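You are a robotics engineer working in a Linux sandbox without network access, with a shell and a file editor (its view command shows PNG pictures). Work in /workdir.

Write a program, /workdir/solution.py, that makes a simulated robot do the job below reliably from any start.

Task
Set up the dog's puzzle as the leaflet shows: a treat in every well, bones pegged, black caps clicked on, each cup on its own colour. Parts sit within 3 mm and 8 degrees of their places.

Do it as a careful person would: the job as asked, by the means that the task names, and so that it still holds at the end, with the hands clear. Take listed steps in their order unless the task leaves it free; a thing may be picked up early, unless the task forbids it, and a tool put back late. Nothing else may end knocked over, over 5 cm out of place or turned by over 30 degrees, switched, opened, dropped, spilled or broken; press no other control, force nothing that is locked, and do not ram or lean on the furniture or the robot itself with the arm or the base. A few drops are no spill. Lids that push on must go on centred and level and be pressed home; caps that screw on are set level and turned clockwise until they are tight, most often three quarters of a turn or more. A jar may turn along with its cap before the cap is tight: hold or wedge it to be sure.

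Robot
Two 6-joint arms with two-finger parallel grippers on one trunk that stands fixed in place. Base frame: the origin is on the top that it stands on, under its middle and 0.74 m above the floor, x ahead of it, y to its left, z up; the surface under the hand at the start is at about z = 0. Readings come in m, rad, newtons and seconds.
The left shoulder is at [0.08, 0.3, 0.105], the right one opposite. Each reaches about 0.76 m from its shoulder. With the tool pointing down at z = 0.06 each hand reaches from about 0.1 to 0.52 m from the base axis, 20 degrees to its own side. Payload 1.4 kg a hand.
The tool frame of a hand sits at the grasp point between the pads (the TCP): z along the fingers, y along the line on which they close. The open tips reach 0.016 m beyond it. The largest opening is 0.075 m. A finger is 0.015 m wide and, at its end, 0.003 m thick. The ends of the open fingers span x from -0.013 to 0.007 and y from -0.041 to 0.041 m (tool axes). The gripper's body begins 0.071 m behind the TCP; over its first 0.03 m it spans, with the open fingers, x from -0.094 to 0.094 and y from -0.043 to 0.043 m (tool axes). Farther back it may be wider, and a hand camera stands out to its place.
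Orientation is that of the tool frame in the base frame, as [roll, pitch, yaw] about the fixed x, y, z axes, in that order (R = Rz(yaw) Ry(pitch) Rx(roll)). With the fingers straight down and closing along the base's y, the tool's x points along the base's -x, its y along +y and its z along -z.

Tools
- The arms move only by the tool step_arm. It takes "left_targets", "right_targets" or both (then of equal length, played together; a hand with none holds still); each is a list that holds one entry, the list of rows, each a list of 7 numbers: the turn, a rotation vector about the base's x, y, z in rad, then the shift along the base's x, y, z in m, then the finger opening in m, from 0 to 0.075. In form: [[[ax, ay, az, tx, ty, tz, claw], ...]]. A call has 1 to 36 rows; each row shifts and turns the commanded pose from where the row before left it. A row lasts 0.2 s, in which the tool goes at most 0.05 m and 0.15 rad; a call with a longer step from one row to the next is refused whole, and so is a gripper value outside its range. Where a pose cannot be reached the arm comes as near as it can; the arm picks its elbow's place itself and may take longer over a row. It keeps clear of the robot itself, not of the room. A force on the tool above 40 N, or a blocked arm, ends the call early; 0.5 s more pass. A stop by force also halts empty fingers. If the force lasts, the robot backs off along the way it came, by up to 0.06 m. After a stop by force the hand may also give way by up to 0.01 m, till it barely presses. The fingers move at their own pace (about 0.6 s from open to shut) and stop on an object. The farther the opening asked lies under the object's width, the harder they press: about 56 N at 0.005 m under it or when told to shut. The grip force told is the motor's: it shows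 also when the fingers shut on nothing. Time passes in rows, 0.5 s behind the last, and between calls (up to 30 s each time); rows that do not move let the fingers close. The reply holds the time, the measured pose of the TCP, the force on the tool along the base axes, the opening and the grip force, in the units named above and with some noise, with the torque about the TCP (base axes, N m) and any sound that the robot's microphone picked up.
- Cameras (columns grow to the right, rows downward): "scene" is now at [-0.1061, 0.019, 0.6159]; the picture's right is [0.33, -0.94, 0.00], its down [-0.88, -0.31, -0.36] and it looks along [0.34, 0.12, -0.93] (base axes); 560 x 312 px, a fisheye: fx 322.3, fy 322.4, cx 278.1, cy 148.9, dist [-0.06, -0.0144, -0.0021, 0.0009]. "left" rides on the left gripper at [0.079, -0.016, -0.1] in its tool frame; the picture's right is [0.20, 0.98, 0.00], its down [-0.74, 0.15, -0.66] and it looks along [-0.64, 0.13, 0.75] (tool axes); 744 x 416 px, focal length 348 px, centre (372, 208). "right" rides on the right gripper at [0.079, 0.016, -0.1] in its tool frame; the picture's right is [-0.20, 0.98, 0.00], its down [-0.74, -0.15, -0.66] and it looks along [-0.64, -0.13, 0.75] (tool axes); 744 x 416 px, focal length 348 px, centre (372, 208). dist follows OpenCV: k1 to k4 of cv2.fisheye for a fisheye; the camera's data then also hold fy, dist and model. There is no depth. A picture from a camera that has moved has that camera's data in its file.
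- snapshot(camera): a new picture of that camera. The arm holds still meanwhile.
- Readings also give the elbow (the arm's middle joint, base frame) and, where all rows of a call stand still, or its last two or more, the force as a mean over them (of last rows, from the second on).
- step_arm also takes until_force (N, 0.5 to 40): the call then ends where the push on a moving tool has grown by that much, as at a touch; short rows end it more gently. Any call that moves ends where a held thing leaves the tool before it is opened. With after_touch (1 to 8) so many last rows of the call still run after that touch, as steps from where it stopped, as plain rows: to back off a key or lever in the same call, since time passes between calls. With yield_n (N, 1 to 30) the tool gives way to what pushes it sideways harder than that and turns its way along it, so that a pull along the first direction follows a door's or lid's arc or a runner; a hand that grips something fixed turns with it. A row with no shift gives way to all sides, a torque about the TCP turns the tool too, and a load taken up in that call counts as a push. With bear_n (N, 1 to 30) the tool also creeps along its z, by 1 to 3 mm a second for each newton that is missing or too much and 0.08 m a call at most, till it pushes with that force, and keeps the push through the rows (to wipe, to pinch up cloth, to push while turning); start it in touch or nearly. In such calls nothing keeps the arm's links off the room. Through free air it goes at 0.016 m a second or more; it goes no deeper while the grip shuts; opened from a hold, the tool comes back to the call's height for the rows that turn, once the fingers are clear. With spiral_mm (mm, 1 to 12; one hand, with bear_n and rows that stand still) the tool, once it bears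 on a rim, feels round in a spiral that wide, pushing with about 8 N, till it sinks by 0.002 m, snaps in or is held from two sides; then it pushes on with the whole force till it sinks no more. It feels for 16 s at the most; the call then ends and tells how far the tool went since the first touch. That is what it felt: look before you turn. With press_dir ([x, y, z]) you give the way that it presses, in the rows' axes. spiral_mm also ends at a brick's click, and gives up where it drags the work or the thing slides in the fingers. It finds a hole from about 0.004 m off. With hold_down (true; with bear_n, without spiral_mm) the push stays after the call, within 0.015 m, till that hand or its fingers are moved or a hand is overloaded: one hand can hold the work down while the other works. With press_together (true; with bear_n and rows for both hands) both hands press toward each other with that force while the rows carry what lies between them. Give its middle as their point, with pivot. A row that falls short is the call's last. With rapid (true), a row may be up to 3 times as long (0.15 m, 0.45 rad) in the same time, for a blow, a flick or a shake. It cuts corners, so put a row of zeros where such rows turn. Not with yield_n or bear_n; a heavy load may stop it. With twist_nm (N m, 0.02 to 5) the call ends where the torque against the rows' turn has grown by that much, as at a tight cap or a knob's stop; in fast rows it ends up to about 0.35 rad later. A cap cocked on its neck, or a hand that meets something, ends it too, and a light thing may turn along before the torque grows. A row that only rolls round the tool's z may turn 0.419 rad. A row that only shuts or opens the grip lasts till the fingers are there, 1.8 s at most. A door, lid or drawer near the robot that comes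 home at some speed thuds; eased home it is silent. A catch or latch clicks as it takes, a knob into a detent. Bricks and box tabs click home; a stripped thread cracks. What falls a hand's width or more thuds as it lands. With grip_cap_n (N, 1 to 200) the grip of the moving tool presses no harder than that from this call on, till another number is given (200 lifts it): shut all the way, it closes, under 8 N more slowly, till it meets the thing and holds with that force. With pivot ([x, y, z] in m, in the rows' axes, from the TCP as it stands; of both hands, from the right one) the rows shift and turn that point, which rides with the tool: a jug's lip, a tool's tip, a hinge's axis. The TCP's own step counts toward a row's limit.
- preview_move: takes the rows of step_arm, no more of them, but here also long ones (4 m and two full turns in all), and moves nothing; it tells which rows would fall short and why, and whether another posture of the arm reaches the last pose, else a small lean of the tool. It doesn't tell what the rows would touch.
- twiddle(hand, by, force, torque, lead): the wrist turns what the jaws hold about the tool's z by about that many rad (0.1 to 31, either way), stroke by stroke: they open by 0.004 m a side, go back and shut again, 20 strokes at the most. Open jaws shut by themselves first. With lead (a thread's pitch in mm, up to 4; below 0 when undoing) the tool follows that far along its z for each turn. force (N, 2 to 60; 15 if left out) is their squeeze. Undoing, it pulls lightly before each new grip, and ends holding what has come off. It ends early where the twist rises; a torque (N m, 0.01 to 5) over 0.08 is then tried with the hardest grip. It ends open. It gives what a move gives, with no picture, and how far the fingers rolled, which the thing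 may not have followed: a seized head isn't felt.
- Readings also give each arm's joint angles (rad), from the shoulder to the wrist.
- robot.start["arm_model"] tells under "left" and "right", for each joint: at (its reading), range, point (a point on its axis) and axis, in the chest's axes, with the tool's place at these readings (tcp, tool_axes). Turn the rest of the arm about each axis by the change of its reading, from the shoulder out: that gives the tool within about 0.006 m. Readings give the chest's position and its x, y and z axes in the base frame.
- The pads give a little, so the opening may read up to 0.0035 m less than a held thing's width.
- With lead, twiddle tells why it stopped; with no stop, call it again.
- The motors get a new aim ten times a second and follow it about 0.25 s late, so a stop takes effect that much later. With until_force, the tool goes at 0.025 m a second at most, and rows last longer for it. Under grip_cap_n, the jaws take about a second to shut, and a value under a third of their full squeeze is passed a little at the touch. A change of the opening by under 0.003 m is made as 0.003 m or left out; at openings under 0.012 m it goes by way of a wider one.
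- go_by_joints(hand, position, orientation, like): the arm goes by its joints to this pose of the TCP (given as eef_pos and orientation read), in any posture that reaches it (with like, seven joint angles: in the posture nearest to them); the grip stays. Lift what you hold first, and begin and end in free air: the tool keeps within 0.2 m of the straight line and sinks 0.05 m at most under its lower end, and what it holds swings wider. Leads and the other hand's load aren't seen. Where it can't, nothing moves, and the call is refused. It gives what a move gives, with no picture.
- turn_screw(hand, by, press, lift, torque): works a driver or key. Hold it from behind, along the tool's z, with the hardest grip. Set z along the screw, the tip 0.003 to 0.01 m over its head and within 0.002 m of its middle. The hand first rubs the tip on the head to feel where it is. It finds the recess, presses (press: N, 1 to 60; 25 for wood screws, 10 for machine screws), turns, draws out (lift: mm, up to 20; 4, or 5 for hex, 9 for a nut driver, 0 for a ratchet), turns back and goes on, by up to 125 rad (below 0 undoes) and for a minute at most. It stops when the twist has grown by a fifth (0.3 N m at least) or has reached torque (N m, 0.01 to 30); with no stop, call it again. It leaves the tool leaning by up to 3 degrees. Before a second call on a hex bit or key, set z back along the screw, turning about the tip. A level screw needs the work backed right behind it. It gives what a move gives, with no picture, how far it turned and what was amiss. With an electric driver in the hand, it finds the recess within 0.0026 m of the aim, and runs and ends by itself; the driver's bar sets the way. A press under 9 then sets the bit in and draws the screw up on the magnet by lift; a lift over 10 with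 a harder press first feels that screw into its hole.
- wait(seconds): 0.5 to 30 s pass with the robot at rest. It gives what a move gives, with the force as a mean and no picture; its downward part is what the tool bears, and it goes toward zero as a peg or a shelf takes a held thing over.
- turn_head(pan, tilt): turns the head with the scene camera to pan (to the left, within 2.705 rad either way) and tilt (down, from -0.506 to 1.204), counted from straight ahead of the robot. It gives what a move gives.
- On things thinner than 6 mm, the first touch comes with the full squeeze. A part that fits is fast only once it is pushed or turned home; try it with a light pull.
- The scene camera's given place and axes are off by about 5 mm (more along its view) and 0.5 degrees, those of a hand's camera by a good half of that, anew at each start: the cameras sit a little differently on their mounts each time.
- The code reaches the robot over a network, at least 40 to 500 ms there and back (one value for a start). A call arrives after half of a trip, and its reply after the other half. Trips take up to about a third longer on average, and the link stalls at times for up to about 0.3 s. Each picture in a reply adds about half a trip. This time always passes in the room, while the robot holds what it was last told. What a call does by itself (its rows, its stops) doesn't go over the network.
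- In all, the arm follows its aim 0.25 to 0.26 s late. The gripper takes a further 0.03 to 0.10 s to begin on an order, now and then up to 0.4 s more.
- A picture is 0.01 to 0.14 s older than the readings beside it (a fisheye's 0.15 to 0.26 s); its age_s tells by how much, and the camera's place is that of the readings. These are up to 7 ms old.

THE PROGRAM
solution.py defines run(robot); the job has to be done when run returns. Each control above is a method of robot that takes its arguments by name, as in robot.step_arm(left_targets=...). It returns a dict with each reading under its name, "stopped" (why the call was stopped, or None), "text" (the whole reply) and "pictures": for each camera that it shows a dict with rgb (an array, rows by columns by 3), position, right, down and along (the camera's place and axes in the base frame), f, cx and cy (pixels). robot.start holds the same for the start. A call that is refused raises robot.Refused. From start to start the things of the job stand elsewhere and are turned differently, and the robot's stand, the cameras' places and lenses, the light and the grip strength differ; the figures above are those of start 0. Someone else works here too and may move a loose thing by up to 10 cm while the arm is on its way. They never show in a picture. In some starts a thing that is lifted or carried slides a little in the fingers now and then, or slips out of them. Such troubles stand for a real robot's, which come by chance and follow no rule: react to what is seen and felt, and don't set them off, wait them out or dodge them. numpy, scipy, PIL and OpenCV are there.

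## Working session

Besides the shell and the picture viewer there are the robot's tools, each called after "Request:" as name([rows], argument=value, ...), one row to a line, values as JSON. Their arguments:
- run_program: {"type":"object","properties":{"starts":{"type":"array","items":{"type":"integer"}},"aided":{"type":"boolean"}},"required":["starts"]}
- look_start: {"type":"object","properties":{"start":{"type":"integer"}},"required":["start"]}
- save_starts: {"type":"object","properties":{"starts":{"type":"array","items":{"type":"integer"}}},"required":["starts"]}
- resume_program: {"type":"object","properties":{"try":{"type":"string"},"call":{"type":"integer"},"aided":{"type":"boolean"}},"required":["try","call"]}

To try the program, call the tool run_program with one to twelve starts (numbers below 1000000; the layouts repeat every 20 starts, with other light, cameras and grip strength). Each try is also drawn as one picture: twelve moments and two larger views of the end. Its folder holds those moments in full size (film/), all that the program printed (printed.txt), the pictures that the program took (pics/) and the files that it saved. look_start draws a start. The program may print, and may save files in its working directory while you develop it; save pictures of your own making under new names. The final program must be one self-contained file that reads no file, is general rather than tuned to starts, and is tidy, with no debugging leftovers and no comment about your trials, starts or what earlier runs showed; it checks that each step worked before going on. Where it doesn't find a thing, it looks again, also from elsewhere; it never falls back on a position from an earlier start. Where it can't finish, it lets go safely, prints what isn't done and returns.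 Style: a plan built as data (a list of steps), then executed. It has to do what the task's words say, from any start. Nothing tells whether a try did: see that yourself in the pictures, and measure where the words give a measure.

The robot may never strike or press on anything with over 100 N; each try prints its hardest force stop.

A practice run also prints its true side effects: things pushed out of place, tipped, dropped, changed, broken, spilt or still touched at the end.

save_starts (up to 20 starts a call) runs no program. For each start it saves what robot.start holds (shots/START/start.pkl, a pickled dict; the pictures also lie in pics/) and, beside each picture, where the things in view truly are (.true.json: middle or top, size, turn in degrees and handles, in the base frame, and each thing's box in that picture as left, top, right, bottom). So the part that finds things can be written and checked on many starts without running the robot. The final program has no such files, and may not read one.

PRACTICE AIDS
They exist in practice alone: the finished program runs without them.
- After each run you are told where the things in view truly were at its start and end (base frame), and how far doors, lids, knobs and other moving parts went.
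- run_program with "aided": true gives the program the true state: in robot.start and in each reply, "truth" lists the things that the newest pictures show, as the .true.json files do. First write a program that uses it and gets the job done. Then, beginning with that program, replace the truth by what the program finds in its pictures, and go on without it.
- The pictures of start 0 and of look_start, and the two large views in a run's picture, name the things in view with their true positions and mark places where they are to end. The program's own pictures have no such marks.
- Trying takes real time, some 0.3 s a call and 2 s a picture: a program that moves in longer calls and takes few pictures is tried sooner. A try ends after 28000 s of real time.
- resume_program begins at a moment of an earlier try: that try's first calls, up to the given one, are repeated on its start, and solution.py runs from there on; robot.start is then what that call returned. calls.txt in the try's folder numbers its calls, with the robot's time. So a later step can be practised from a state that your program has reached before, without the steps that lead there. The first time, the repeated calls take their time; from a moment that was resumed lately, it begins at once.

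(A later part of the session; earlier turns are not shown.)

View /workdir/v/a.png

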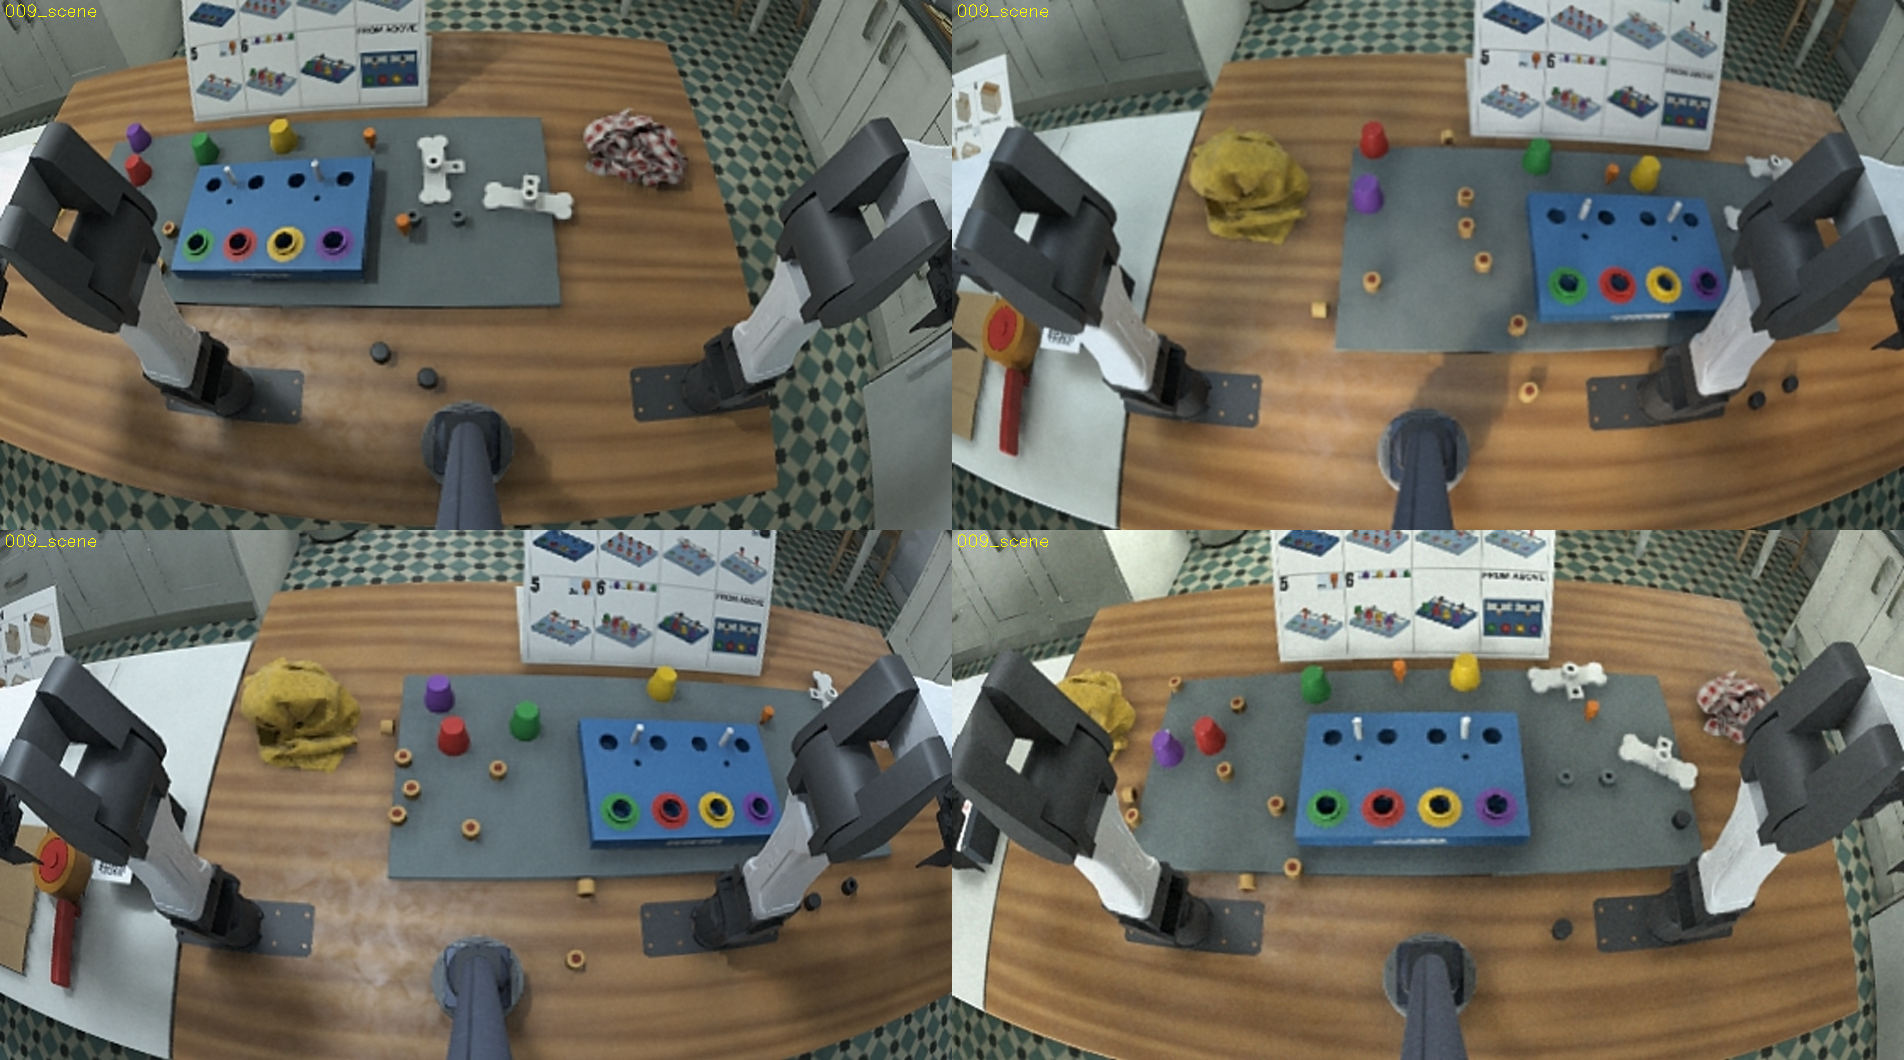

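```bash
cd /workdir && ls && cat src/a_geometry.py && cat src/b_vision.py
```

```text
V.pkl
V2.pkl
V3.pkl
X.pkl
__pycache__
bfit.py
build.sh
bund.py
cam.py
core.py
crop.py
err.py
err2.py
ffit.py
harness.py
k0.py
k1.py
kin.py
mont.py
pics
runs
shots
show.py
solution.py
src
start0
t.py
tab.py
v
x_survey.py
"""Sets up the dog's puzzle in the leaflet's order: treats, bones, caps, pegs, cups.

The head camera tells roughly where things are. The hand cameras then fit each thing's outline,
and every look at the board also calibrates that arm. Lengths are in m, angles in rad, and a
pose is a pair (position, rotation matrix) in the base frame.
"""
from dataclasses import dataclass, field
from itertools import product

import cv2
import numpy as np
from scipy.spatial.transform import Rotation

# ---------------------------------------------------------------------------------- geometry

X, Y, Z = np.eye(3)


def turn(vector):
    return Rotation.from_rotvec(vector).as_matrix()


def turn_of(matrix):
    return Rotation.from_matrix(matrix).as_rotvec()


def about_x(a):
    c, s = np.cos(a), np.sin(a)
    return np.array([[1, 0, 0], [0, c, -s], [0, s, c]])


def about_y(a):
    c, s = np.cos(a), np.sin(a)
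    return np.array([[c, 0, s], [0, 1, 0], [-s, 0, c]])


def about_z(a):
    c, s = np.cos(a), np.sin(a)
    return np.array([[c, -s, 0], [s, c, 0], [0, 0, 1]])


def norm(v):
    return np.linalg.norm(v, axis=-1)


def unit(v):
    return v / (norm(v)[..., None] + 1e-12)


def wrap(a):
    return (a + np.pi) % (2 * np.pi) - np.pi


def heading(v):
    return np.arctan2(v[1], v[0])


def level(a):
    """Level unit vectors with the headings a."""
    return np.stack([np.cos(a), np.sin(a), np.zeros_like(a)], -1)


def angle_between(a, b):
    return np.arccos(np.clip(unit(a) @ unit(b), -1, 1))


def swing(a, b):
    """The least rotation that takes direction a to direction b."""
    axis = np.cross(a, b)
    return turn((unit(axis) if norm(axis) > 1e-9 else X) * angle_between(a, b))


def chain(a, b):
    return a[0] + a[1] @ b[0], a[1] @ b[1]


def inverse(a):
    return -a[1].T @ a[0], a[1].T


def carry(pose, points):
    return np.asarray(points) @ pose[1].T + pose[0]


def shifted(pose, by):
    return pose[0] + by, pose[1]


def nudged(pose, step):
    return pose[0] + step[:3], turn(step[3:]) @ pose[1]


def difference(a, b):
    return np.concatenate([a[0] - b[0], turn_of(a[1] @ b[1].T)])


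def tool_axes(yaw, lean=0.0):
    """Fingers down, the camera facing along yaw; a lean points the fingers the way it faces."""
    return about_z(yaw) @ about_y(np.pi - lean)


# -------------------------------------------------------------------------------- kinematics

SIDE = {"left": 1.0, "right": -1.0}
UPPER_ARM, FOREARM, ELBOW_BEND, WRIST = 0.264, np.hypot(0.245, 0.06), np.arctan2(0.06, 0.245), 0.074
WRIST_TO_TCP = np.array([0.044, 0.0, 0.1663])
JOINT_LOW = np.array([-2.583, -1.536, ELBOW_BEND + 0.15, -1.536, 0.035, -2.059])
JOINT_HIGH = np.array([3.019, 2.059, 3.054, 1.536, 3.107, 2.059])
FULL_GAP = 0.075
TIP = 0.0165


def arm_base(hand):
    return np.array([0.06, 0.3 * SIDE[hand], 0.105])


def links(hand, q):
    """The tool's pose, and a point on and the direction of each joint's axis."""
    s = SIDE[hand]
    base = arm_base(hand)
    r1 = about_z(-s * q[0])
    shoulder = base + 0.02 * r1[:, 0]
    elbow = shoulder + UPPER_ARM * (r1 @ about_y(q[1]))[:, 2]
    r3 = r1 @ about_y(q[1] + q[2] - np.pi / 2)
    wrist = elbow + r3 @ [0.245, 0.0, 0.06]
    r4 = r3 @ about_y(q[3])
    palm = wrist + WRIST * r4[:, 0]
    axes = r4 @ about_z(s * (q[4] - np.pi / 2)) @ about_x(-s * q[5]) @ about_y(np.pi / 2)
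    points = np.array([base, shoulder, elbow, wrist, palm, palm])
    directions = np.array([-s * Z, r1[:, 1], r1[:, 1], r1[:, 1], s * r4[:, 2], -s * axes[:, 2]])
    return (palm + axes @ WRIST_TO_TCP, axes), points, directions


def forward(hand, q):
    return links(hand, q)[0]


def solve_joints(hand, pose):
    """The joint angles for a tool pose, elbow up; None where the arm is too short."""
    s = SIDE[hand]
    palm = pose[0] - pose[1] @ WRIST_TO_TCP - arm_base(hand)
    bearing = heading(palm)
    axes = about_z(-bearing) @ pose[1]
    pitch, side = np.arctan2(-axes[2, 2], axes[0, 2]), np.arcsin(np.clip(axes[1, 2], -1, 1))
    out = np.hypot(palm[0], palm[1]) - 0.02 - WRIST * np.cos(pitch)
    up = palm[2] + WRIST * np.sin(pitch)
    cosine = (out**2 + up**2 - UPPER_ARM**2 - FOREARM**2) / (2 * UPPER_ARM * FOREARM)
    if abs(cosine) >= 1:
        return None
    fold = np.arccos(cosine)
    q2 = np.arctan2(out, up) - np.arctan2(FOREARM * np.sin(fold), UPPER_ARM + FOREARM * cosine)
    q3 = fold + ELBOW_BEND
    roll = (about_y(pitch) @ about_z(side)).T @ axes[:, 1]
    return np.array([-s * bearing, q2, q3, pitch - q2 - q3 + np.pi / 2, np.pi / 2 + s * side,
                     -s * np.arctan2(roll[2], roll[1])])


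def jacobian(hand, q, point=np.zeros(3)):
    """Shift of a point of the tool and turn of the tool, per joint."""
    pose, points, directions = links(hand, q)
    return np.vstack([np.cross(directions, carry(pose, point) - points).T, directions.T])


def gravity_torques(hand, q):
    pose, points, directions = links(hand, q)
    masses = [((points[1] + points[2]) / 2, 1.2, 2), ((points[2] + points[3]) / 2, 1.0, 3),
              (points[4], 0.7, 4), (points[4] + pose[1] @ [0.01, 0.0, 0.07], 0.6, 6)]
    torques = np.zeros(6)
    for centre, kg, n in masses:
        lever = centre - points[:n]
        torques[:n] += 9.81 * kg * (lever[:, 0] * directions[:n, 1] - lever[:, 1] * directions[:n, 0])
    return torques


# ------------------------------------------------------------------------ pictures and colours

# name: (middle hue, hue half-width, saturation range, brightness range)
COLOURS = {
    "blue": (211, 18, (0.22, 1.1), (0.10, 1.1)),
    "green": (128, 28, (0.28, 1.1), (0.08, 1.1)),
    "red": (1, 15, (0.33, 1.1), (0.12, 1.1)),
    "yellow": (50, 9, (0.36, 1.1), (0.12, 1.1)),
    "purple": (272, 26, (0.22, 1.1), (0.10, 1.1)),
    "orange": (24, 9, (0.62, 1.1), (0.15, 1.1)),
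    "tan": (38, 9, (0.30, 0.90), (0.12, 1.1)),
    "marrow": (6, 18, (0.30, 1.1), (0.08, 0.70)),
    "white": (0, 999, (-1, 0.22), (0.42, 1.1)),
    "black": (0, 999, (-1, 0.30), (-1, 0.36)),
    "grey": (0, 999, (-1, 0.28), (-1, 0.52)),
    "dark": (0, 999, (-1, 1.1), (-1, 0.42)),
    "any": (0, 999, (-1, 1.1), (-1, 1.1)),
}
COLOUR_INDEX = {name: i for i, name in enumerate(COLOURS)}
COLOUR_TABLE = np.array([[h, w, *s, *v] for h, w, s, v in COLOURS.values()], np.float32)


def to_hsv(rgb):
    return cv2.cvtColor(np.float32(rgb).reshape(1, -1, 3) / 255, cv2.COLOR_RGB2HSV).reshape(rgb.shape)


def likeness(hsv, colour):
    """How well colours match a named colour (or an array of colour numbers), from 0 to 1."""
    row = COLOUR_TABLE[COLOUR_INDEX[colour] if isinstance(colour, str) else colour]
    hue, width, s_low, s_high, v_low, v_high = np.moveaxis(row, -1, 0)
    h, s, v = np.moveaxis(hsv, -1, 0)
    inside = np.minimum.reduce([(width - np.abs((h - hue + 180) % 360 - 180)) / 6, (s - s_low) / 0.1,
                                (s_high - s) / 0.1, (v - v_low) / 0.1, (v_high - v) / 0.1])
    return np.clip(inside + 0.5, 0, 1)


def sample(image, pixels):
    flat = np.float32(pixels).reshape(-1, pixels.shape[-2], 2)
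    values = cv2.remap(image, flat, None, cv2.INTER_LINEAR, borderMode=cv2.BORDER_REPLICATE)
    return values.reshape(pixels.shape[:-1] + image.shape[2:])


class View:
    """A picture, the pose of its camera, and a mask of the pixels that the robot hides."""

    def __init__(self, picture, pose=None):
        self.rgb = cv2.GaussianBlur(np.float32(picture["rgb"]), (0, 0), 0.6)
        self.hsv = to_hsv(self.rgb)
        axes = np.array([picture["right"], picture["down"], picture["along"]]).T
        self.pose = pose or (np.array(picture["position"]), turn(turn_of(axes)))
        self.focal = np.array([picture["f"], picture.get("fy", picture["f"])])
        self.centre = np.array([picture["cx"], picture["cy"]]) - 0.5
        self.fisheye = [*picture["dist"][::-1], 1.0] if "dist" in picture else None
        self.hidden = np.zeros(self.rgb.shape[:2], np.uint8)

    def project(self, points):
        local = (np.asarray(points) - self.pose[0]) @ self.pose[1]
        if self.fisheye is None:
            scale = 1 / np.maximum(local[..., 2], 0.005)
        else:
            radius = norm(local[..., :2]) + 1e-9
            angle = np.minimum(np.arctan2(radius, local[..., 2]), 1.5)
            scale = angle * np.polyval(self.fisheye, angle**2) / radius
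        return local[..., :2] * scale[..., None] * self.focal + self.centre

    def on_plane(self, pixels, height):
        """Where the rays through pixels meet a level plane."""
        flat = (np.asarray(pixels, float) - self.centre) / self.focal
        if self.fisheye is not None:
            angle = radius = norm(flat) + 1e-9
            for _ in range(8):
                angle = radius / np.polyval(self.fisheye, angle**2)
            flat = flat * (np.tan(angle) / radius)[..., None]
        rays = np.concatenate([flat, np.ones_like(flat[..., :1])], -1) @ self.pose[1].T
        return self.pose[0] + rays * (height - self.pose[0][2]) / np.minimum(rays[..., 2:], -0.05)

    def hide(self, points, margin=0):
        """Masks the hull of the points."""
        hull = cv2.convexHull(np.int32(np.clip(self.project(points), -5000, 5000).round()))
        cv2.fillConvexPoly(self.hidden, hull, 1)
        if margin:
            cv2.polylines(self.hidden, [hull], True, 1, 2 * margin)

    def shows(self, pixels, border=4):
        size = np.array(self.hidden.shape[::-1])
        column, row = np.moveaxis(np.clip(pixels.round(), 0, size - 1).astype(int), -1, 0)
        return ((pixels >= border) & (pixels < size - border)).all(-1) & (self.hidden[row, column] == 0)


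# ------------------------------------------------------------------------------ outline fitting

def edge(points, tangents, outward, inner, outer="any"):
    """Outline samples: point, tangent, outward direction, and the colours inside and outside."""
    columns = np.broadcast_arrays(points, tangents, outward)
    colours = np.tile([COLOUR_INDEX[inner], COLOUR_INDEX[outer]], (len(points), 1))
    return np.hstack([*columns, colours])


def line(a, b, outward, count, inner, outer="any"):
    a, b = np.array(a, float), np.array(b, float)
    points = a + np.outer((np.arange(count) + 0.5) / count, b - a)
    return edge(points, unit(b - a), np.array(outward, float), inner, outer)


def circle(centre, radius, count, inner, outer="any"):
    outward = level((np.arange(count) + 0.5) * 2 * np.pi / count)
    return edge(np.array(centre) + radius * outward, np.cross(Z, outward), outward, inner, outer)


def behind_column(points, eye, foot, radius, height):
    """Which points an upright cylinder hides from the eye."""
    rays = eye - points
    offset = points[:, :2] - foot[:2]
    a, b = (rays[:, :2] ** 2).sum(1) + 1e-12, (rays[:, :2] * offset).sum(1)
    root = b**2 - a * ((offset**2).sum(1) - radius**2)
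    half = np.sqrt(np.maximum(root, 0))
    enter, leave = np.maximum((-b - half) / a, 0), (-b + half) / a
    return ((root > 0) & (leave > 0) & (points[:, 2] + enter * rays[:, 2] < foot[2] + height)
            & (points[:, 2] + leave * rays[:, 2] > foot[2]))


def cast(view, outline, pose):
    """The samples of an outline that a view shows: points, pixels, outward normals, colours."""
    samples = outline(carry(inverse(pose), view.pose[0]))
    points = carry(pose, samples[:, :3])
    pixels = view.project(points)
    along, out = (view.project(points + 1e-4 * samples[:, i:i + 3] @ pose[1].T) - pixels for i in (3, 6))
    normals = unit(along[:, ::-1] * [1, -1])
    normals *= np.where((normals * out).sum(1) < 0, -1, 1)[:, None]
    seen = view.shows(pixels)
    return points[seen], pixels[seen], normals[seen], samples[seen, 9:].astype(int)


def edge_strength(before, after, inside, outside, colours):
    """Colour step between two sides of an edge, and how well the sides have the right colours."""
    inner, outer = colours[:, :1], colours[:, 1:]
    beyond = np.where(outer == COLOUR_INDEX["any"], 1 - 0.6 * likeness(outside, inner), likeness(outside, outer))
    return norm(after - before), likeness(inside, inner) * beyond


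def find_edges(view, pixels, normals, colours, reach):
    """How far along its normal each sample's edge lies, and how clear it is (0 to 1)."""
    offsets = np.arange(-reach - 3.5, reach + 3.6, 0.5)
    rgb = sample(view.rgb, pixels[:, None] + normals[:, None] * offsets[:, None])
    hsv = to_hsv(rgb)
    step, match = edge_strength(rgb[:, 3:-7], rgb[:, 7:-3], hsv[:, :-10], hsv[:, 10:], colours)
    offsets = offsets[5:-5]
    peak = np.zeros(step.shape, bool)
    peak[:, 1:-1] = (step[:, 1:-1] >= step[:, :-2]) & (step[:, 1:-1] > step[:, 2:])
    clear = peak * match * step**2 / (step**2 + 14.0**2)
    best = np.clip((clear * step**0.3 * np.exp(-0.5 * (offsets / reach) ** 2)).argmax(1), 2, len(offsets) - 3)
    rows = np.arange(len(best))
    a, b, c = (step[rows, best + i] for i in (-2, 0, 2))
    fine = np.clip((a - c) / (2 * np.minimum(a - 2 * b + c, -1e-6)), -1, 1)
    return offsets[best] + fine, clear[rows, best]


@dataclass
class Fit:
    pose: tuple
    score: float = 0.0
    count: int = 0
    information: np.ndarray = None


def spread(*sigmas):
    """The information matrix of independent errors."""
    return np.diag(1 / np.array(sigmas, float) ** 2)


def fit_outline(views, outline, pose, information, reaches, prior=None):
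    """Moves a pose till the outline lies on the edges in the views, held loosely to a prior."""
    prior = prior or pose
    fit = Fit(pose)
    for reach in reaches:
        rows, offsets, clear = [], [], []
        for view in views:
            points, pixels, normals, colours = cast(view, outline, pose)
            if len(points):
                offset, clarity = find_edges(view, pixels, normals, colours, reach)
                slope = np.stack([((view.project(points + 1e-5 * a) - pixels) * normals).sum(1) / 1e-5
                                  for a in (X, Y, Z)], 1)
                rows.append(np.hstack([slope, np.cross(points - pose[0], slope)]))
                offsets.append(offset)
                clear.append(clarity)
        if sum(map(len, rows)) < 10:
            return Fit(pose)
        rows, offsets, clear = np.vstack(rows), np.concatenate(offsets), np.concatenate(clear)
        step = np.zeros(6)
        for width in (reach / 2, reach / 3, reach / 4):
            weights = clear / (1 + ((offsets - rows @ step) / width) ** 2) / max(1.0, reach / 3) ** 2
            seen = (rows.T * weights) @ rows
            step = np.linalg.solve(seen + information,
                                   (rows.T * weights) @ offsets - information @ difference(pose, prior))
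        pose = nudged(pose, step)
        agree = clear * np.exp(-0.5 * ((offsets - rows @ step) / 0.8) ** 2)
        fit = Fit(pose, agree.mean(), len(agree), seen)
    return fit


def search_shifts(view, outline, pose, span, stride=2.0):
    """Scores the outline at shifts within span pixels; gives the shifts and their scores."""
    _, pixels, normals, colours = cast(view, outline, pose)
    steps = np.arange(-span, span + 0.1, stride)
    shifts = np.stack(np.meshgrid(steps, steps), -1).reshape(-1, 2)
    if len(pixels) < 10:
        return shifts, np.zeros(len(shifts))
    thin = slice(None, None, 1 + len(pixels) // 160)
    pixels, normals, colours = pixels[thin, None] + shifts, normals[thin, None], colours[thin]
    before, after = (sample(view.rgb, pixels + side * normals) for side in (-2.5, 2.5))
    step, match = edge_strength(before, after, to_hsv(before), to_hsv(after), colours)
    seen = view.shows(pixels)
    return shifts, (seen * match * step**2 / (step**2 + 25.0**2)).sum(0) / (0.7 * seen.sum(0) + 0.3 * len(seen))


# ------------------------------------------------------------------------- the board and the hand

MAT_TOP, BOARD_TOP = 0.009, 0.039
BOARD_HALF = np.array([0.09, 0.14])
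RINGS = [np.array([-0.052, y, 0.0]) for y in (0.102, 0.034, -0.034, -0.102)]
POSTS = [np.array([0.052, y, 0.0]) for y in (0.068, -0.068)]
BONE_WELLS = [post + Y * side for post in POSTS for side in (0.036, -0.036)]
PEG_HOLES = [post - X * 0.032 for post in POSTS]
RING_RADIUS, COLLAR_RADIUS, COLLAR_BORE, COLLAR_HEIGHT = 0.026, 0.0175, 0.01315, 0.0074
WELL_RADIUS, HOLE_RADIUS, CHAMFER = 0.01258, 0.00435, 0.00125
POST_RADIUS, POST_HEIGHT = 0.0051, 0.036
CUP_COLOURS = ("purple", "yellow", "red", "green")


def board_outline(ring_colours, columns=()):
    """The board's edges, but for those behind the columns (foot, radius, height) standing on it."""
    def outline(eye):
        parts = []
        for ring, colour in zip(RINGS, ring_colours):
            rim = circle(ring + Z * 0.0001, RING_RADIUS, 48, colour, "blue")
            parts.append(rim[~behind_column(rim[:, :3], eye, ring, COLLAR_RADIUS + 0.001, COLLAR_HEIGHT + 0.001)])
        for centre, radius, count in [(c, WELL_RADIUS, 32) for c in BONE_WELLS] + [(c, HOLE_RADIUS, 16) for c in PEG_HOLES]:
            rim = circle(centre, radius, count, "dark", "blue")
            rays = eye - rim[:, :3]
            near = (rays * rim[:, 6:9]).sum(1) > rays[:, 2]
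            rim[:, :3] += CHAMFER * np.where(near[:, None], rim[:, 6:9], -Z)
            parts.append(rim)
        for post in POSTS:
            for side in (-1, 1):
                out = level(heading(eye - post) + side * np.arccos(min(POST_RADIUS / norm((eye - post)[:2]), 1)))
                foot = post + POST_RADIUS * out
                parts.append(line(foot + Z * 0.002, foot + Z * (POST_HEIGHT - 0.003), out, 14, "white"))
        corners = [np.append(BOARD_HALF * signs, 0) for signs in ((1, 1), (-1, 1), (-1, -1), (1, -1))]
        for a, b in zip(corners, corners[1:] + corners[:1]):
            parts.append(line(a, b, np.cross(b - a, Z), 40, "blue"))
        samples = np.vstack(parts)
        for column in columns:
            samples = samples[~behind_column(samples[:, :3], eye, *column)]
        return samples
    return outline


# Corners of a finger in the tool frame; y counts outward from its pad.
PAD_TIP_NEAR, PAD_TIP_FAR = np.array([0.0052, 0.0005, TIP]), np.array([-0.0079, 0.0005, TIP])
PAD_ROOT_NEAR, PAD_ROOT_FAR = np.array([0.0052, 0.0005, -0.0395]), np.array([-0.0478, 0.0005, -0.0395])
BACK_TIP, BACK_KINK = np.array([0.0052, 0.0033, TIP]), np.array([0.0067, 0.0073, -0.0129])
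BACK_ROOT, BACK_HEEL = np.array([0.0067, 0.0225, -0.0495]), np.array([0.0067, 0.026, -0.07])
CAMERA_MOUNT = {"left": (np.array([0.079, -0.016, -0.1]), turn([-0.5996, -0.488, 1.3036])),
                "right": (np.array([0.079, 0.016, -0.1]), turn([-0.5147, -0.6322, 1.6899]))}


def on_finger(points, side, gap):
    return (np.array(points) + Y * gap / 2) * [1, side, 1]


def finger_outline(gap):
    def outline(eye):
        parts = []
        for side in (1, -1):
            edges = [(BACK_TIP, BACK_KINK, Y, 12), (BACK_KINK, BACK_ROOT, Y, 20), (PAD_TIP_NEAR, BACK_TIP, Z, 3)]
            if side * eye[1] < gap / 2 - 0.002:
                edges += [(PAD_TIP_FAR, PAD_ROOT_FAR, -X, 24), (PAD_TIP_FAR, PAD_TIP_NEAR, Z, 6)]
            else:
                edges += [(PAD_TIP_NEAR, PAD_ROOT_NEAR, -Y, 24)]
            for a, b, outward, count in edges:
                trim = unit(b - a) * 0.001 + (b - a) * 0.05
                a, b = on_finger([a + trim, b - trim - (b - a) * 0.08 * (count > 12)], side, gap)
                parts.append(line(a, b, outward * [1, side, 1], count, "grey"))
        return np.vstack(parts)
    return outline


def hide_fingers(view, pose, gap):
    far_kink = BACK_KINK * [0, 1, 1] - X * 0.025
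    end = [PAD_TIP_NEAR, PAD_TIP_FAR, BACK_TIP, BACK_KINK, far_kink, PAD_ROOT_NEAR, PAD_ROOT_FAR]
    root = [BACK_KINK, far_kink, BACK_ROOT, BACK_HEEL, PAD_ROOT_FAR, PAD_ROOT_NEAR - Z * 0.04]
    for side, piece in product((1, -1), (end, root)):
        view.hide(carry(pose, on_finger(piece, side, gap)), margin=2)
    view.hide(carry(pose, list(product((0.007, -0.06), (-0.06, 0.06), (-0.06, -0.09)))), margin=2)
```

```bash
cd /workdir && cat src/c_arm.py harness.py solution.py build.sh show.py crop.py tab.py; ls runs runs/006_start6 runs/006_start6/pics shots/0 shots/0/pics
```

```text
# ----------------------------------------------------------------------------------- the arms

class Trouble(Exception):
    """A step went wrong in a way that another look and another try may mend."""


class Calibration:
    """Where an arm's tool truly is, from its readings.

    The unknowns are the joints' zero errors, their sag under gravity, their slack, the hand
    camera's mount, and how far the board lies from where it is taken to be.
    """
    ZERO, SAG, SLACK, MOUNT, STAND = slice(0, 6), slice(6, 12), slice(12, 18), slice(18, 24), slice(24, 27)
    USUAL = np.concatenate([np.zeros(6), [0, 0.0012, 0.003, 0.008, 0.012, 0],
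                            [0.004, 0.0012, 0.0008, 0.0007, 0.0022, 0.0007], np.zeros(9)])
    PRIOR = spread(*[0.03] * 6, 1e-5, 0.001, 0.003, 0.008, 0.015, 0.005, *[0.0007] * 6,
                   *[0.003] * 3, *[0.005] * 3, 0.008, 0.008, 0.0008)
    SCATTER = spread(*[0.0004] * 3, *[0.0015] * 3)

    def __init__(self, hand):
        self.hand = hand
        self.values = self.USUAL.copy()
        self.sightings = []
        self.mount_seen = []

    @property
    def mount(self):
        return nudged(CAMERA_MOUNT[self.hand], self.values[self.MOUNT])

    def joint_errors(self, q, slack):
        v = self.values
        return v[self.ZERO] + v[self.SAG] * gravity_torques(self.hand, q) + v[self.SLACK] * slack

    def tool(self, q, slack):
        return shifted(forward(self.hand, q + self.joint_errors(q, slack)), self.values[self.STAND])

    def joints(self, pose, slack=0.0):
        """The readings at which the tool truly has this pose."""
        q = solve_joints(self.hand, shifted(pose, -self.values[self.STAND]))
        return None if q is None else q - self.joint_errors(q, slack)

    def update(self):
        """Fits the unknowns to all sightings: (joint readings, slack, the camera's true pose)."""
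        for _ in range(3):
            lhs, rhs = self.PRIOR.copy(), self.PRIOR @ (self.USUAL - self.values)
            for mount, information in self.mount_seen:
                lhs[self.MOUNT, self.MOUNT] += information
                rhs[self.MOUNT] += information @ difference(mount, self.mount)
            for q, slack, camera in self.sightings:
                tool = self.tool(q, slack)
                miss = difference(camera, chain(tool, self.mount))
                by_joint = jacobian(self.hand, q, self.mount[0])
                rows = np.hstack([by_joint, by_joint * gravity_torques(self.hand, q), by_joint * slack,
                                  np.kron(np.eye(2), tool[1]), np.eye(6, 3)])
                weight = self.SCATTER / (1 + miss @ self.SCATTER @ miss / 40) ** (len(self.sightings) > 5)
                lhs += rows.T @ weight @ rows
                rhs += rows.T @ weight @ miss
            self.values = self.values + np.linalg.solve(lhs, rhs)


class Arm:
    """Moves one arm to true poses. Friction leaves each joint behind its aim, so the aim leads."""
    LIMIT_MARGIN = 0.04

    def __init__(self, robot, hand):
        self.robot, self.hand = robot, hand
        self.calibration = Calibration(hand)
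        self.lead = np.array([[-0.009, -0.017, -0.010, -0.010, -0.010, -0.011],
                              [0.009, 0.013, 0.019, 0.010, 0.010, 0.011]])
        self.lead[:, 2] = -0.019, 0.010
        self.slack = np.zeros(6)
        self.opening = FULL_GAP
        self.q = None
        self.read(robot.start)
        self.aim = self.q.copy()

    def read(self, reply):
        axes = Rotation.from_euler("xyz", reply[f"{self.hand}_orientation"]).as_matrix()
        q = solve_joints(self.hand, (np.array(reply[f"{self.hand}_eef_pos"]), axes))
        self.q = np.delete(reply[f"{self.hand}_joint angles"], 2) if q is None else q
        self.gap = reply[f"{self.hand}_finger_gap"]
        self.force = np.array(reply[f"{self.hand}_force"])
        self.reply = reply

    @property
    def pose(self):
        return self.calibration.tool(self.q, self.slack)

    def joints(self, pose, spare=0.0):
        """The readings for a true pose, or None where it is out of reach."""
        q = self.calibration.joints(pose)
        margin = self.LIMIT_MARGIN + spare
        return q if q is not None and (q > JOINT_LOW + margin).all() and (q < JOINT_HIGH - margin).all() else None

    def take_up_slack(self, change):
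        self.slack = np.clip(self.slack - change / Calibration.USUAL[Calibration.SLACK], -1, 1)

    def send(self, aims, rest=2, **options):
        """Plays joint aims, one a row, and then rests for some rows."""
        poses = [forward(self.hand, q) for q in [self.aim, *aims]]
        rows = []
        for a, b in zip(poses, poses[1:]):
            step = difference(b, a)
            pieces = int(np.ceil(max(norm(step[:3]) / 0.048, norm(step[3:]) / 0.145, 1e-9)))
            rows += [[*step[3:] / pieces, *step[:3] / pieces, self.opening]] * pieces
        rows += [[0.0] * 6 + [self.opening]] * rest
        for first in range(0, len(rows), 36):
            call = [[float(v) for v in row] for row in rows[first:first + 36]]
            self.read(self.robot.step_arm(**{f"{self.hand}_targets": [call]}, **options))
            if self.reply["stopped"] or "out of reach" in self.reply["text"]:
                self.aim = self.q.copy()
                raise Trouble(f"the {self.hand} arm stopped: {self.reply['stopped'] or 'out of reach'}")
        self.aim = np.array(aims[-1]) if len(aims) else self.aim

    def follow(self, path, rest=2):
        """Goes through joint readings, one a row."""
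        start, aim, at, aims = self.q, self.aim, self.q, []
        sense, travel = np.zeros(6), np.zeros(6)
        for q in path:
            moves = np.abs(q - at) > 0.0008
            new_sense = np.where(moves, np.sign(q - at), sense)
            travel = np.where(new_sense == sense, travel, 0) + moves * np.abs(q - at)
            sense = new_sense
            lead = np.where(sense > 0, self.lead[1], self.lead[0])
            if not aims:
                aims.append(np.where(moves, at + 0.8 * lead, aim))
            aim = np.where(moves, q + lead, aim)
            self.take_up_slack(moves * (q - at))
            at = np.where(moves, q, at)
            aims.append(aim)
        self.send(aims, rest)
        went = (travel > 0.0008) & ((np.abs(self.q - start) > 0.002) | (travel > 0.02))
        for j in np.flatnonzero(went):
            side = int(sense[j] > 0)
            lead = np.clip((self.aim[j] - self.q[j]) * sense[j], 0.0, 0.028) * sense[j]
            self.lead[side, j] += 0.6 * (lead - self.lead[side, j])

    def sweep(self, stops, rest=2):
        """Goes by its joints through the stops, easing in and out."""
        stops = np.array([self.q, *stops])
        lengths = [max(norm(difference(forward(self.hand, a), forward(self.hand, b))[:3]) / 0.035,
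                       np.abs(a - b).max() / 0.11, 1e-3) for a, b in zip(stops, stops[1:])]
        marks = np.concatenate([[0], np.cumsum(lengths)])
        count = int(np.ceil(marks[-1])) + 2
        pace = np.minimum(np.minimum(np.arange(count) + 0.7, np.arange(count)[::-1] + 0.4), 2)
        at = np.cumsum(pace) / pace.sum() * marks[-1]
        self.follow(np.stack([np.interp(at, marks, stops[:, j]) for j in range(6)], 1), rest)

    def slide(self, pose, pace=0.008, rest=2):
        """Goes in a straight line to a true pose, at pace metres a row."""
        start = self.pose
        step = difference(pose, start)
        count = int(np.ceil(max(norm(step[:3]) / pace, norm(step[3:]) / 0.08, 1e-9)))
        path, at, slack = [], self.q, self.slack
        for part in np.arange(1, count + 1) / count:
            between = nudged(start, step * part)
            q = self.calibration.joints(between, slack)
            if q is None or (q < JOINT_LOW + 0.02).any() or (q > JOINT_HIGH - 0.02).any():
                raise Trouble(f"a pose is out of the {self.hand} arm's reach")
            new_slack = np.where(np.abs(q - at) > 0.0008, -np.sign(q - at), slack)
            at = q - self.calibration.values[Calibration.SLACK] * (new_slack - slack)
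            slack = new_slack
            path.append(at)
        self.follow(path, rest)

    def set_fingers(self, opening, rest=2, **options):
        self.opening = float(np.clip(opening, 0, FULL_GAP))
        self.send([], rest, **options)

    def look(self):
        picture = self.robot.snapshot(camera=self.hand)["pictures"][self.hand]
        view = View(picture, chain(self.pose, self.calibration.mount))
        hide_fingers(view, self.pose, self.gap)
        return view


"""Development only: logs every call and reply."""
import pickle,zlib,numpy as np,cv2,traceback,sys
def pack(r):
    r=dict(r);r['pictures']={c:{**p,'rgb':cv2.imencode('.png',p['rgb'],[cv2.IMWRITE_PNG_COMPRESSION,1])[1]} for c,p in r.get('pictures',{}).items()};return r
def unpack(r):
    r=dict(r);r['pictures']={c:{**p,'rgb':cv2.imdecode(p['rgb'],1)} for c,p in r.get('pictures',{}).items()};return r
class Spy:
    def __init__(s,robot):
        s.r=robot;s.start=robot.start;s.Refused=robot.Refused;s.f=open('log.pkl','wb');s.n=0;s.note('start',{},pack(robot.start));s.truth=robot.start.get('truth')
    def note(s,*a): pickle.dump(a,s.f);s.f.flush()
    def __getattr__(s,name):
        def call(**k):
            r=getattr(s.r,name)(**k);s.n+=1;s.note(name,k,pack(r))
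            if r.get('truth'): s.truth=r['truth']
            return r
        return call
def load(run):
    f=open(f'/workdir/runs/{run}/log.pkl','rb');out=[]
    while True:
        try: out.append(pickle.load(f))
        except EOFError: return out
import sys;sys.path.insert(0,'/workdir')
from core import *
from harness import Spy
np.set_printoptions(precision=2,suppress=True,linewidth=160)
def run(robot):
    robot=Spy(robot)
    arms={h:Arm(robot,h) for h in SIDE}
    robot.turn_head(pan=0,tilt=1.05)
    for bearing in (0,1.5):
        for h,a in arms.items():
            b=bearing*SIDE[h];p=arm_base(h)*[1,1,0]+level(b)*0.22+Z*0.21
            a.sweep([a.joints((p,tool_axes(b,0.3)))])
        robot.snapshot(camera='scene')
#!/bin/bash
cd /workdir; cat src/[a-z]_*.py > core.py
import sys,cv2,numpy as np,glob
# show.py out cols scale rot files...
out,cols,sc,rot=sys.argv[1],int(sys.argv[2]),float(sys.argv[3]),int(sys.argv[4])
ims=[]
for f in sys.argv[5:]:
    im=cv2.imread(f)
    if rot: im=im[::-1,::-1].copy()
    im=cv2.resize(im,None,fx=sc,fy=sc,interpolation=cv2.INTER_CUBIC if sc>1 else cv2.INTER_AREA)
    cv2.putText(im,f.split('/')[-1][:-4],(4,16),0,0.55,(0,255,255),1)
    ims.append(im)
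H=max(i.shape[0] for i in ims);W=max(i.shape[1] for i in ims)
ims=[np.pad(i,((0,H-i.shape[0]),(0,W-i.shape[1]),(0,0))) for i in ims]
while len(ims)%cols: ims.append(np.zeros_like(ims[0]))
cv2.imwrite(out,np.vstack([np.hstack(ims[i:i+cols]) for i in range(0,len(ims),cols)]))
import sys,cv2,numpy as np
# crop.py out cols size  file:x,y,r ...   (x,y in the picture turned by 180 degrees)
out,cols,S=sys.argv[1],int(sys.argv[2]),int(sys.argv[3])
ims=[]
for a in sys.argv[4:]:
    f,c=a.split(':');x,y,r=map(int,c.split(','))
    im=cv2.imread(f)
    if 'scene' not in f: im=im[::-1,::-1].copy()
    im=cv2.getRectSubPix(im,(2*r,2*r),(x-.5,y-.5))
    ims.append(cv2.resize(im,(S,S),interpolation=cv2.INTER_CUBIC))
while len(ims)%cols: ims.append(np.zeros_like(ims[0]))
cv2.imwrite(out,np.vstack([np.hstack(ims[i:i+cols]) for i in range(0,len(ims),cols)]))
import json,pickle,numpy as np
for i in range(20):
    T={}
    for c in ['scene','left','right']:
        for t in json.load(open(f'shots/{i}/pics/000_{c}.true.json'))['things']:
            T[(t['name'],tuple(t['centre']))]=t
    s=pickle.load(open(f'shots/{i}/start.pkl','rb'))
    print('--',i,np.round(s['left_eef_pos'],2),np.round(s['right_eef_pos'],2))
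    by={}
    for t in T.values(): by.setdefault(t['name'].split()[-1] if 'cup' not in t['name'] else 'cup',[]).append(t)
    for k,v in by.items():
        print('  ',k,' '.join('(%d,%d,%d%s%s)'%(*[round(1000*a) for a in t['centre']],' t%d'%t['tilt'] if t['tilt'] else '',' y%d'%t['yaw'] if k=='paddle' else '') for t in v))
runs:
002_start1
003_start0
004_start0
005_start0
005_start9
006_start13
006_start14
006_start15
006_start6

runs/006_start6:
calls.txt
film
film.png
log.pkl
pics
printed.txt
solution.py

runs/006_start6/pics:
000_left.json
000_left.png
000_right.json
000_right.png
000_scene.json
000_scene.png
005_scene.json
005_scene.png
009_scene.json
009_scene.png

shots/0:
pics
start.pkl

shots/0/pics:
000_left.json
000_left.png
000_left.true.json
000_right.json
000_right.png
000_right.true.json
000_scene.json
000_scene.png
000_scene.true.json
```

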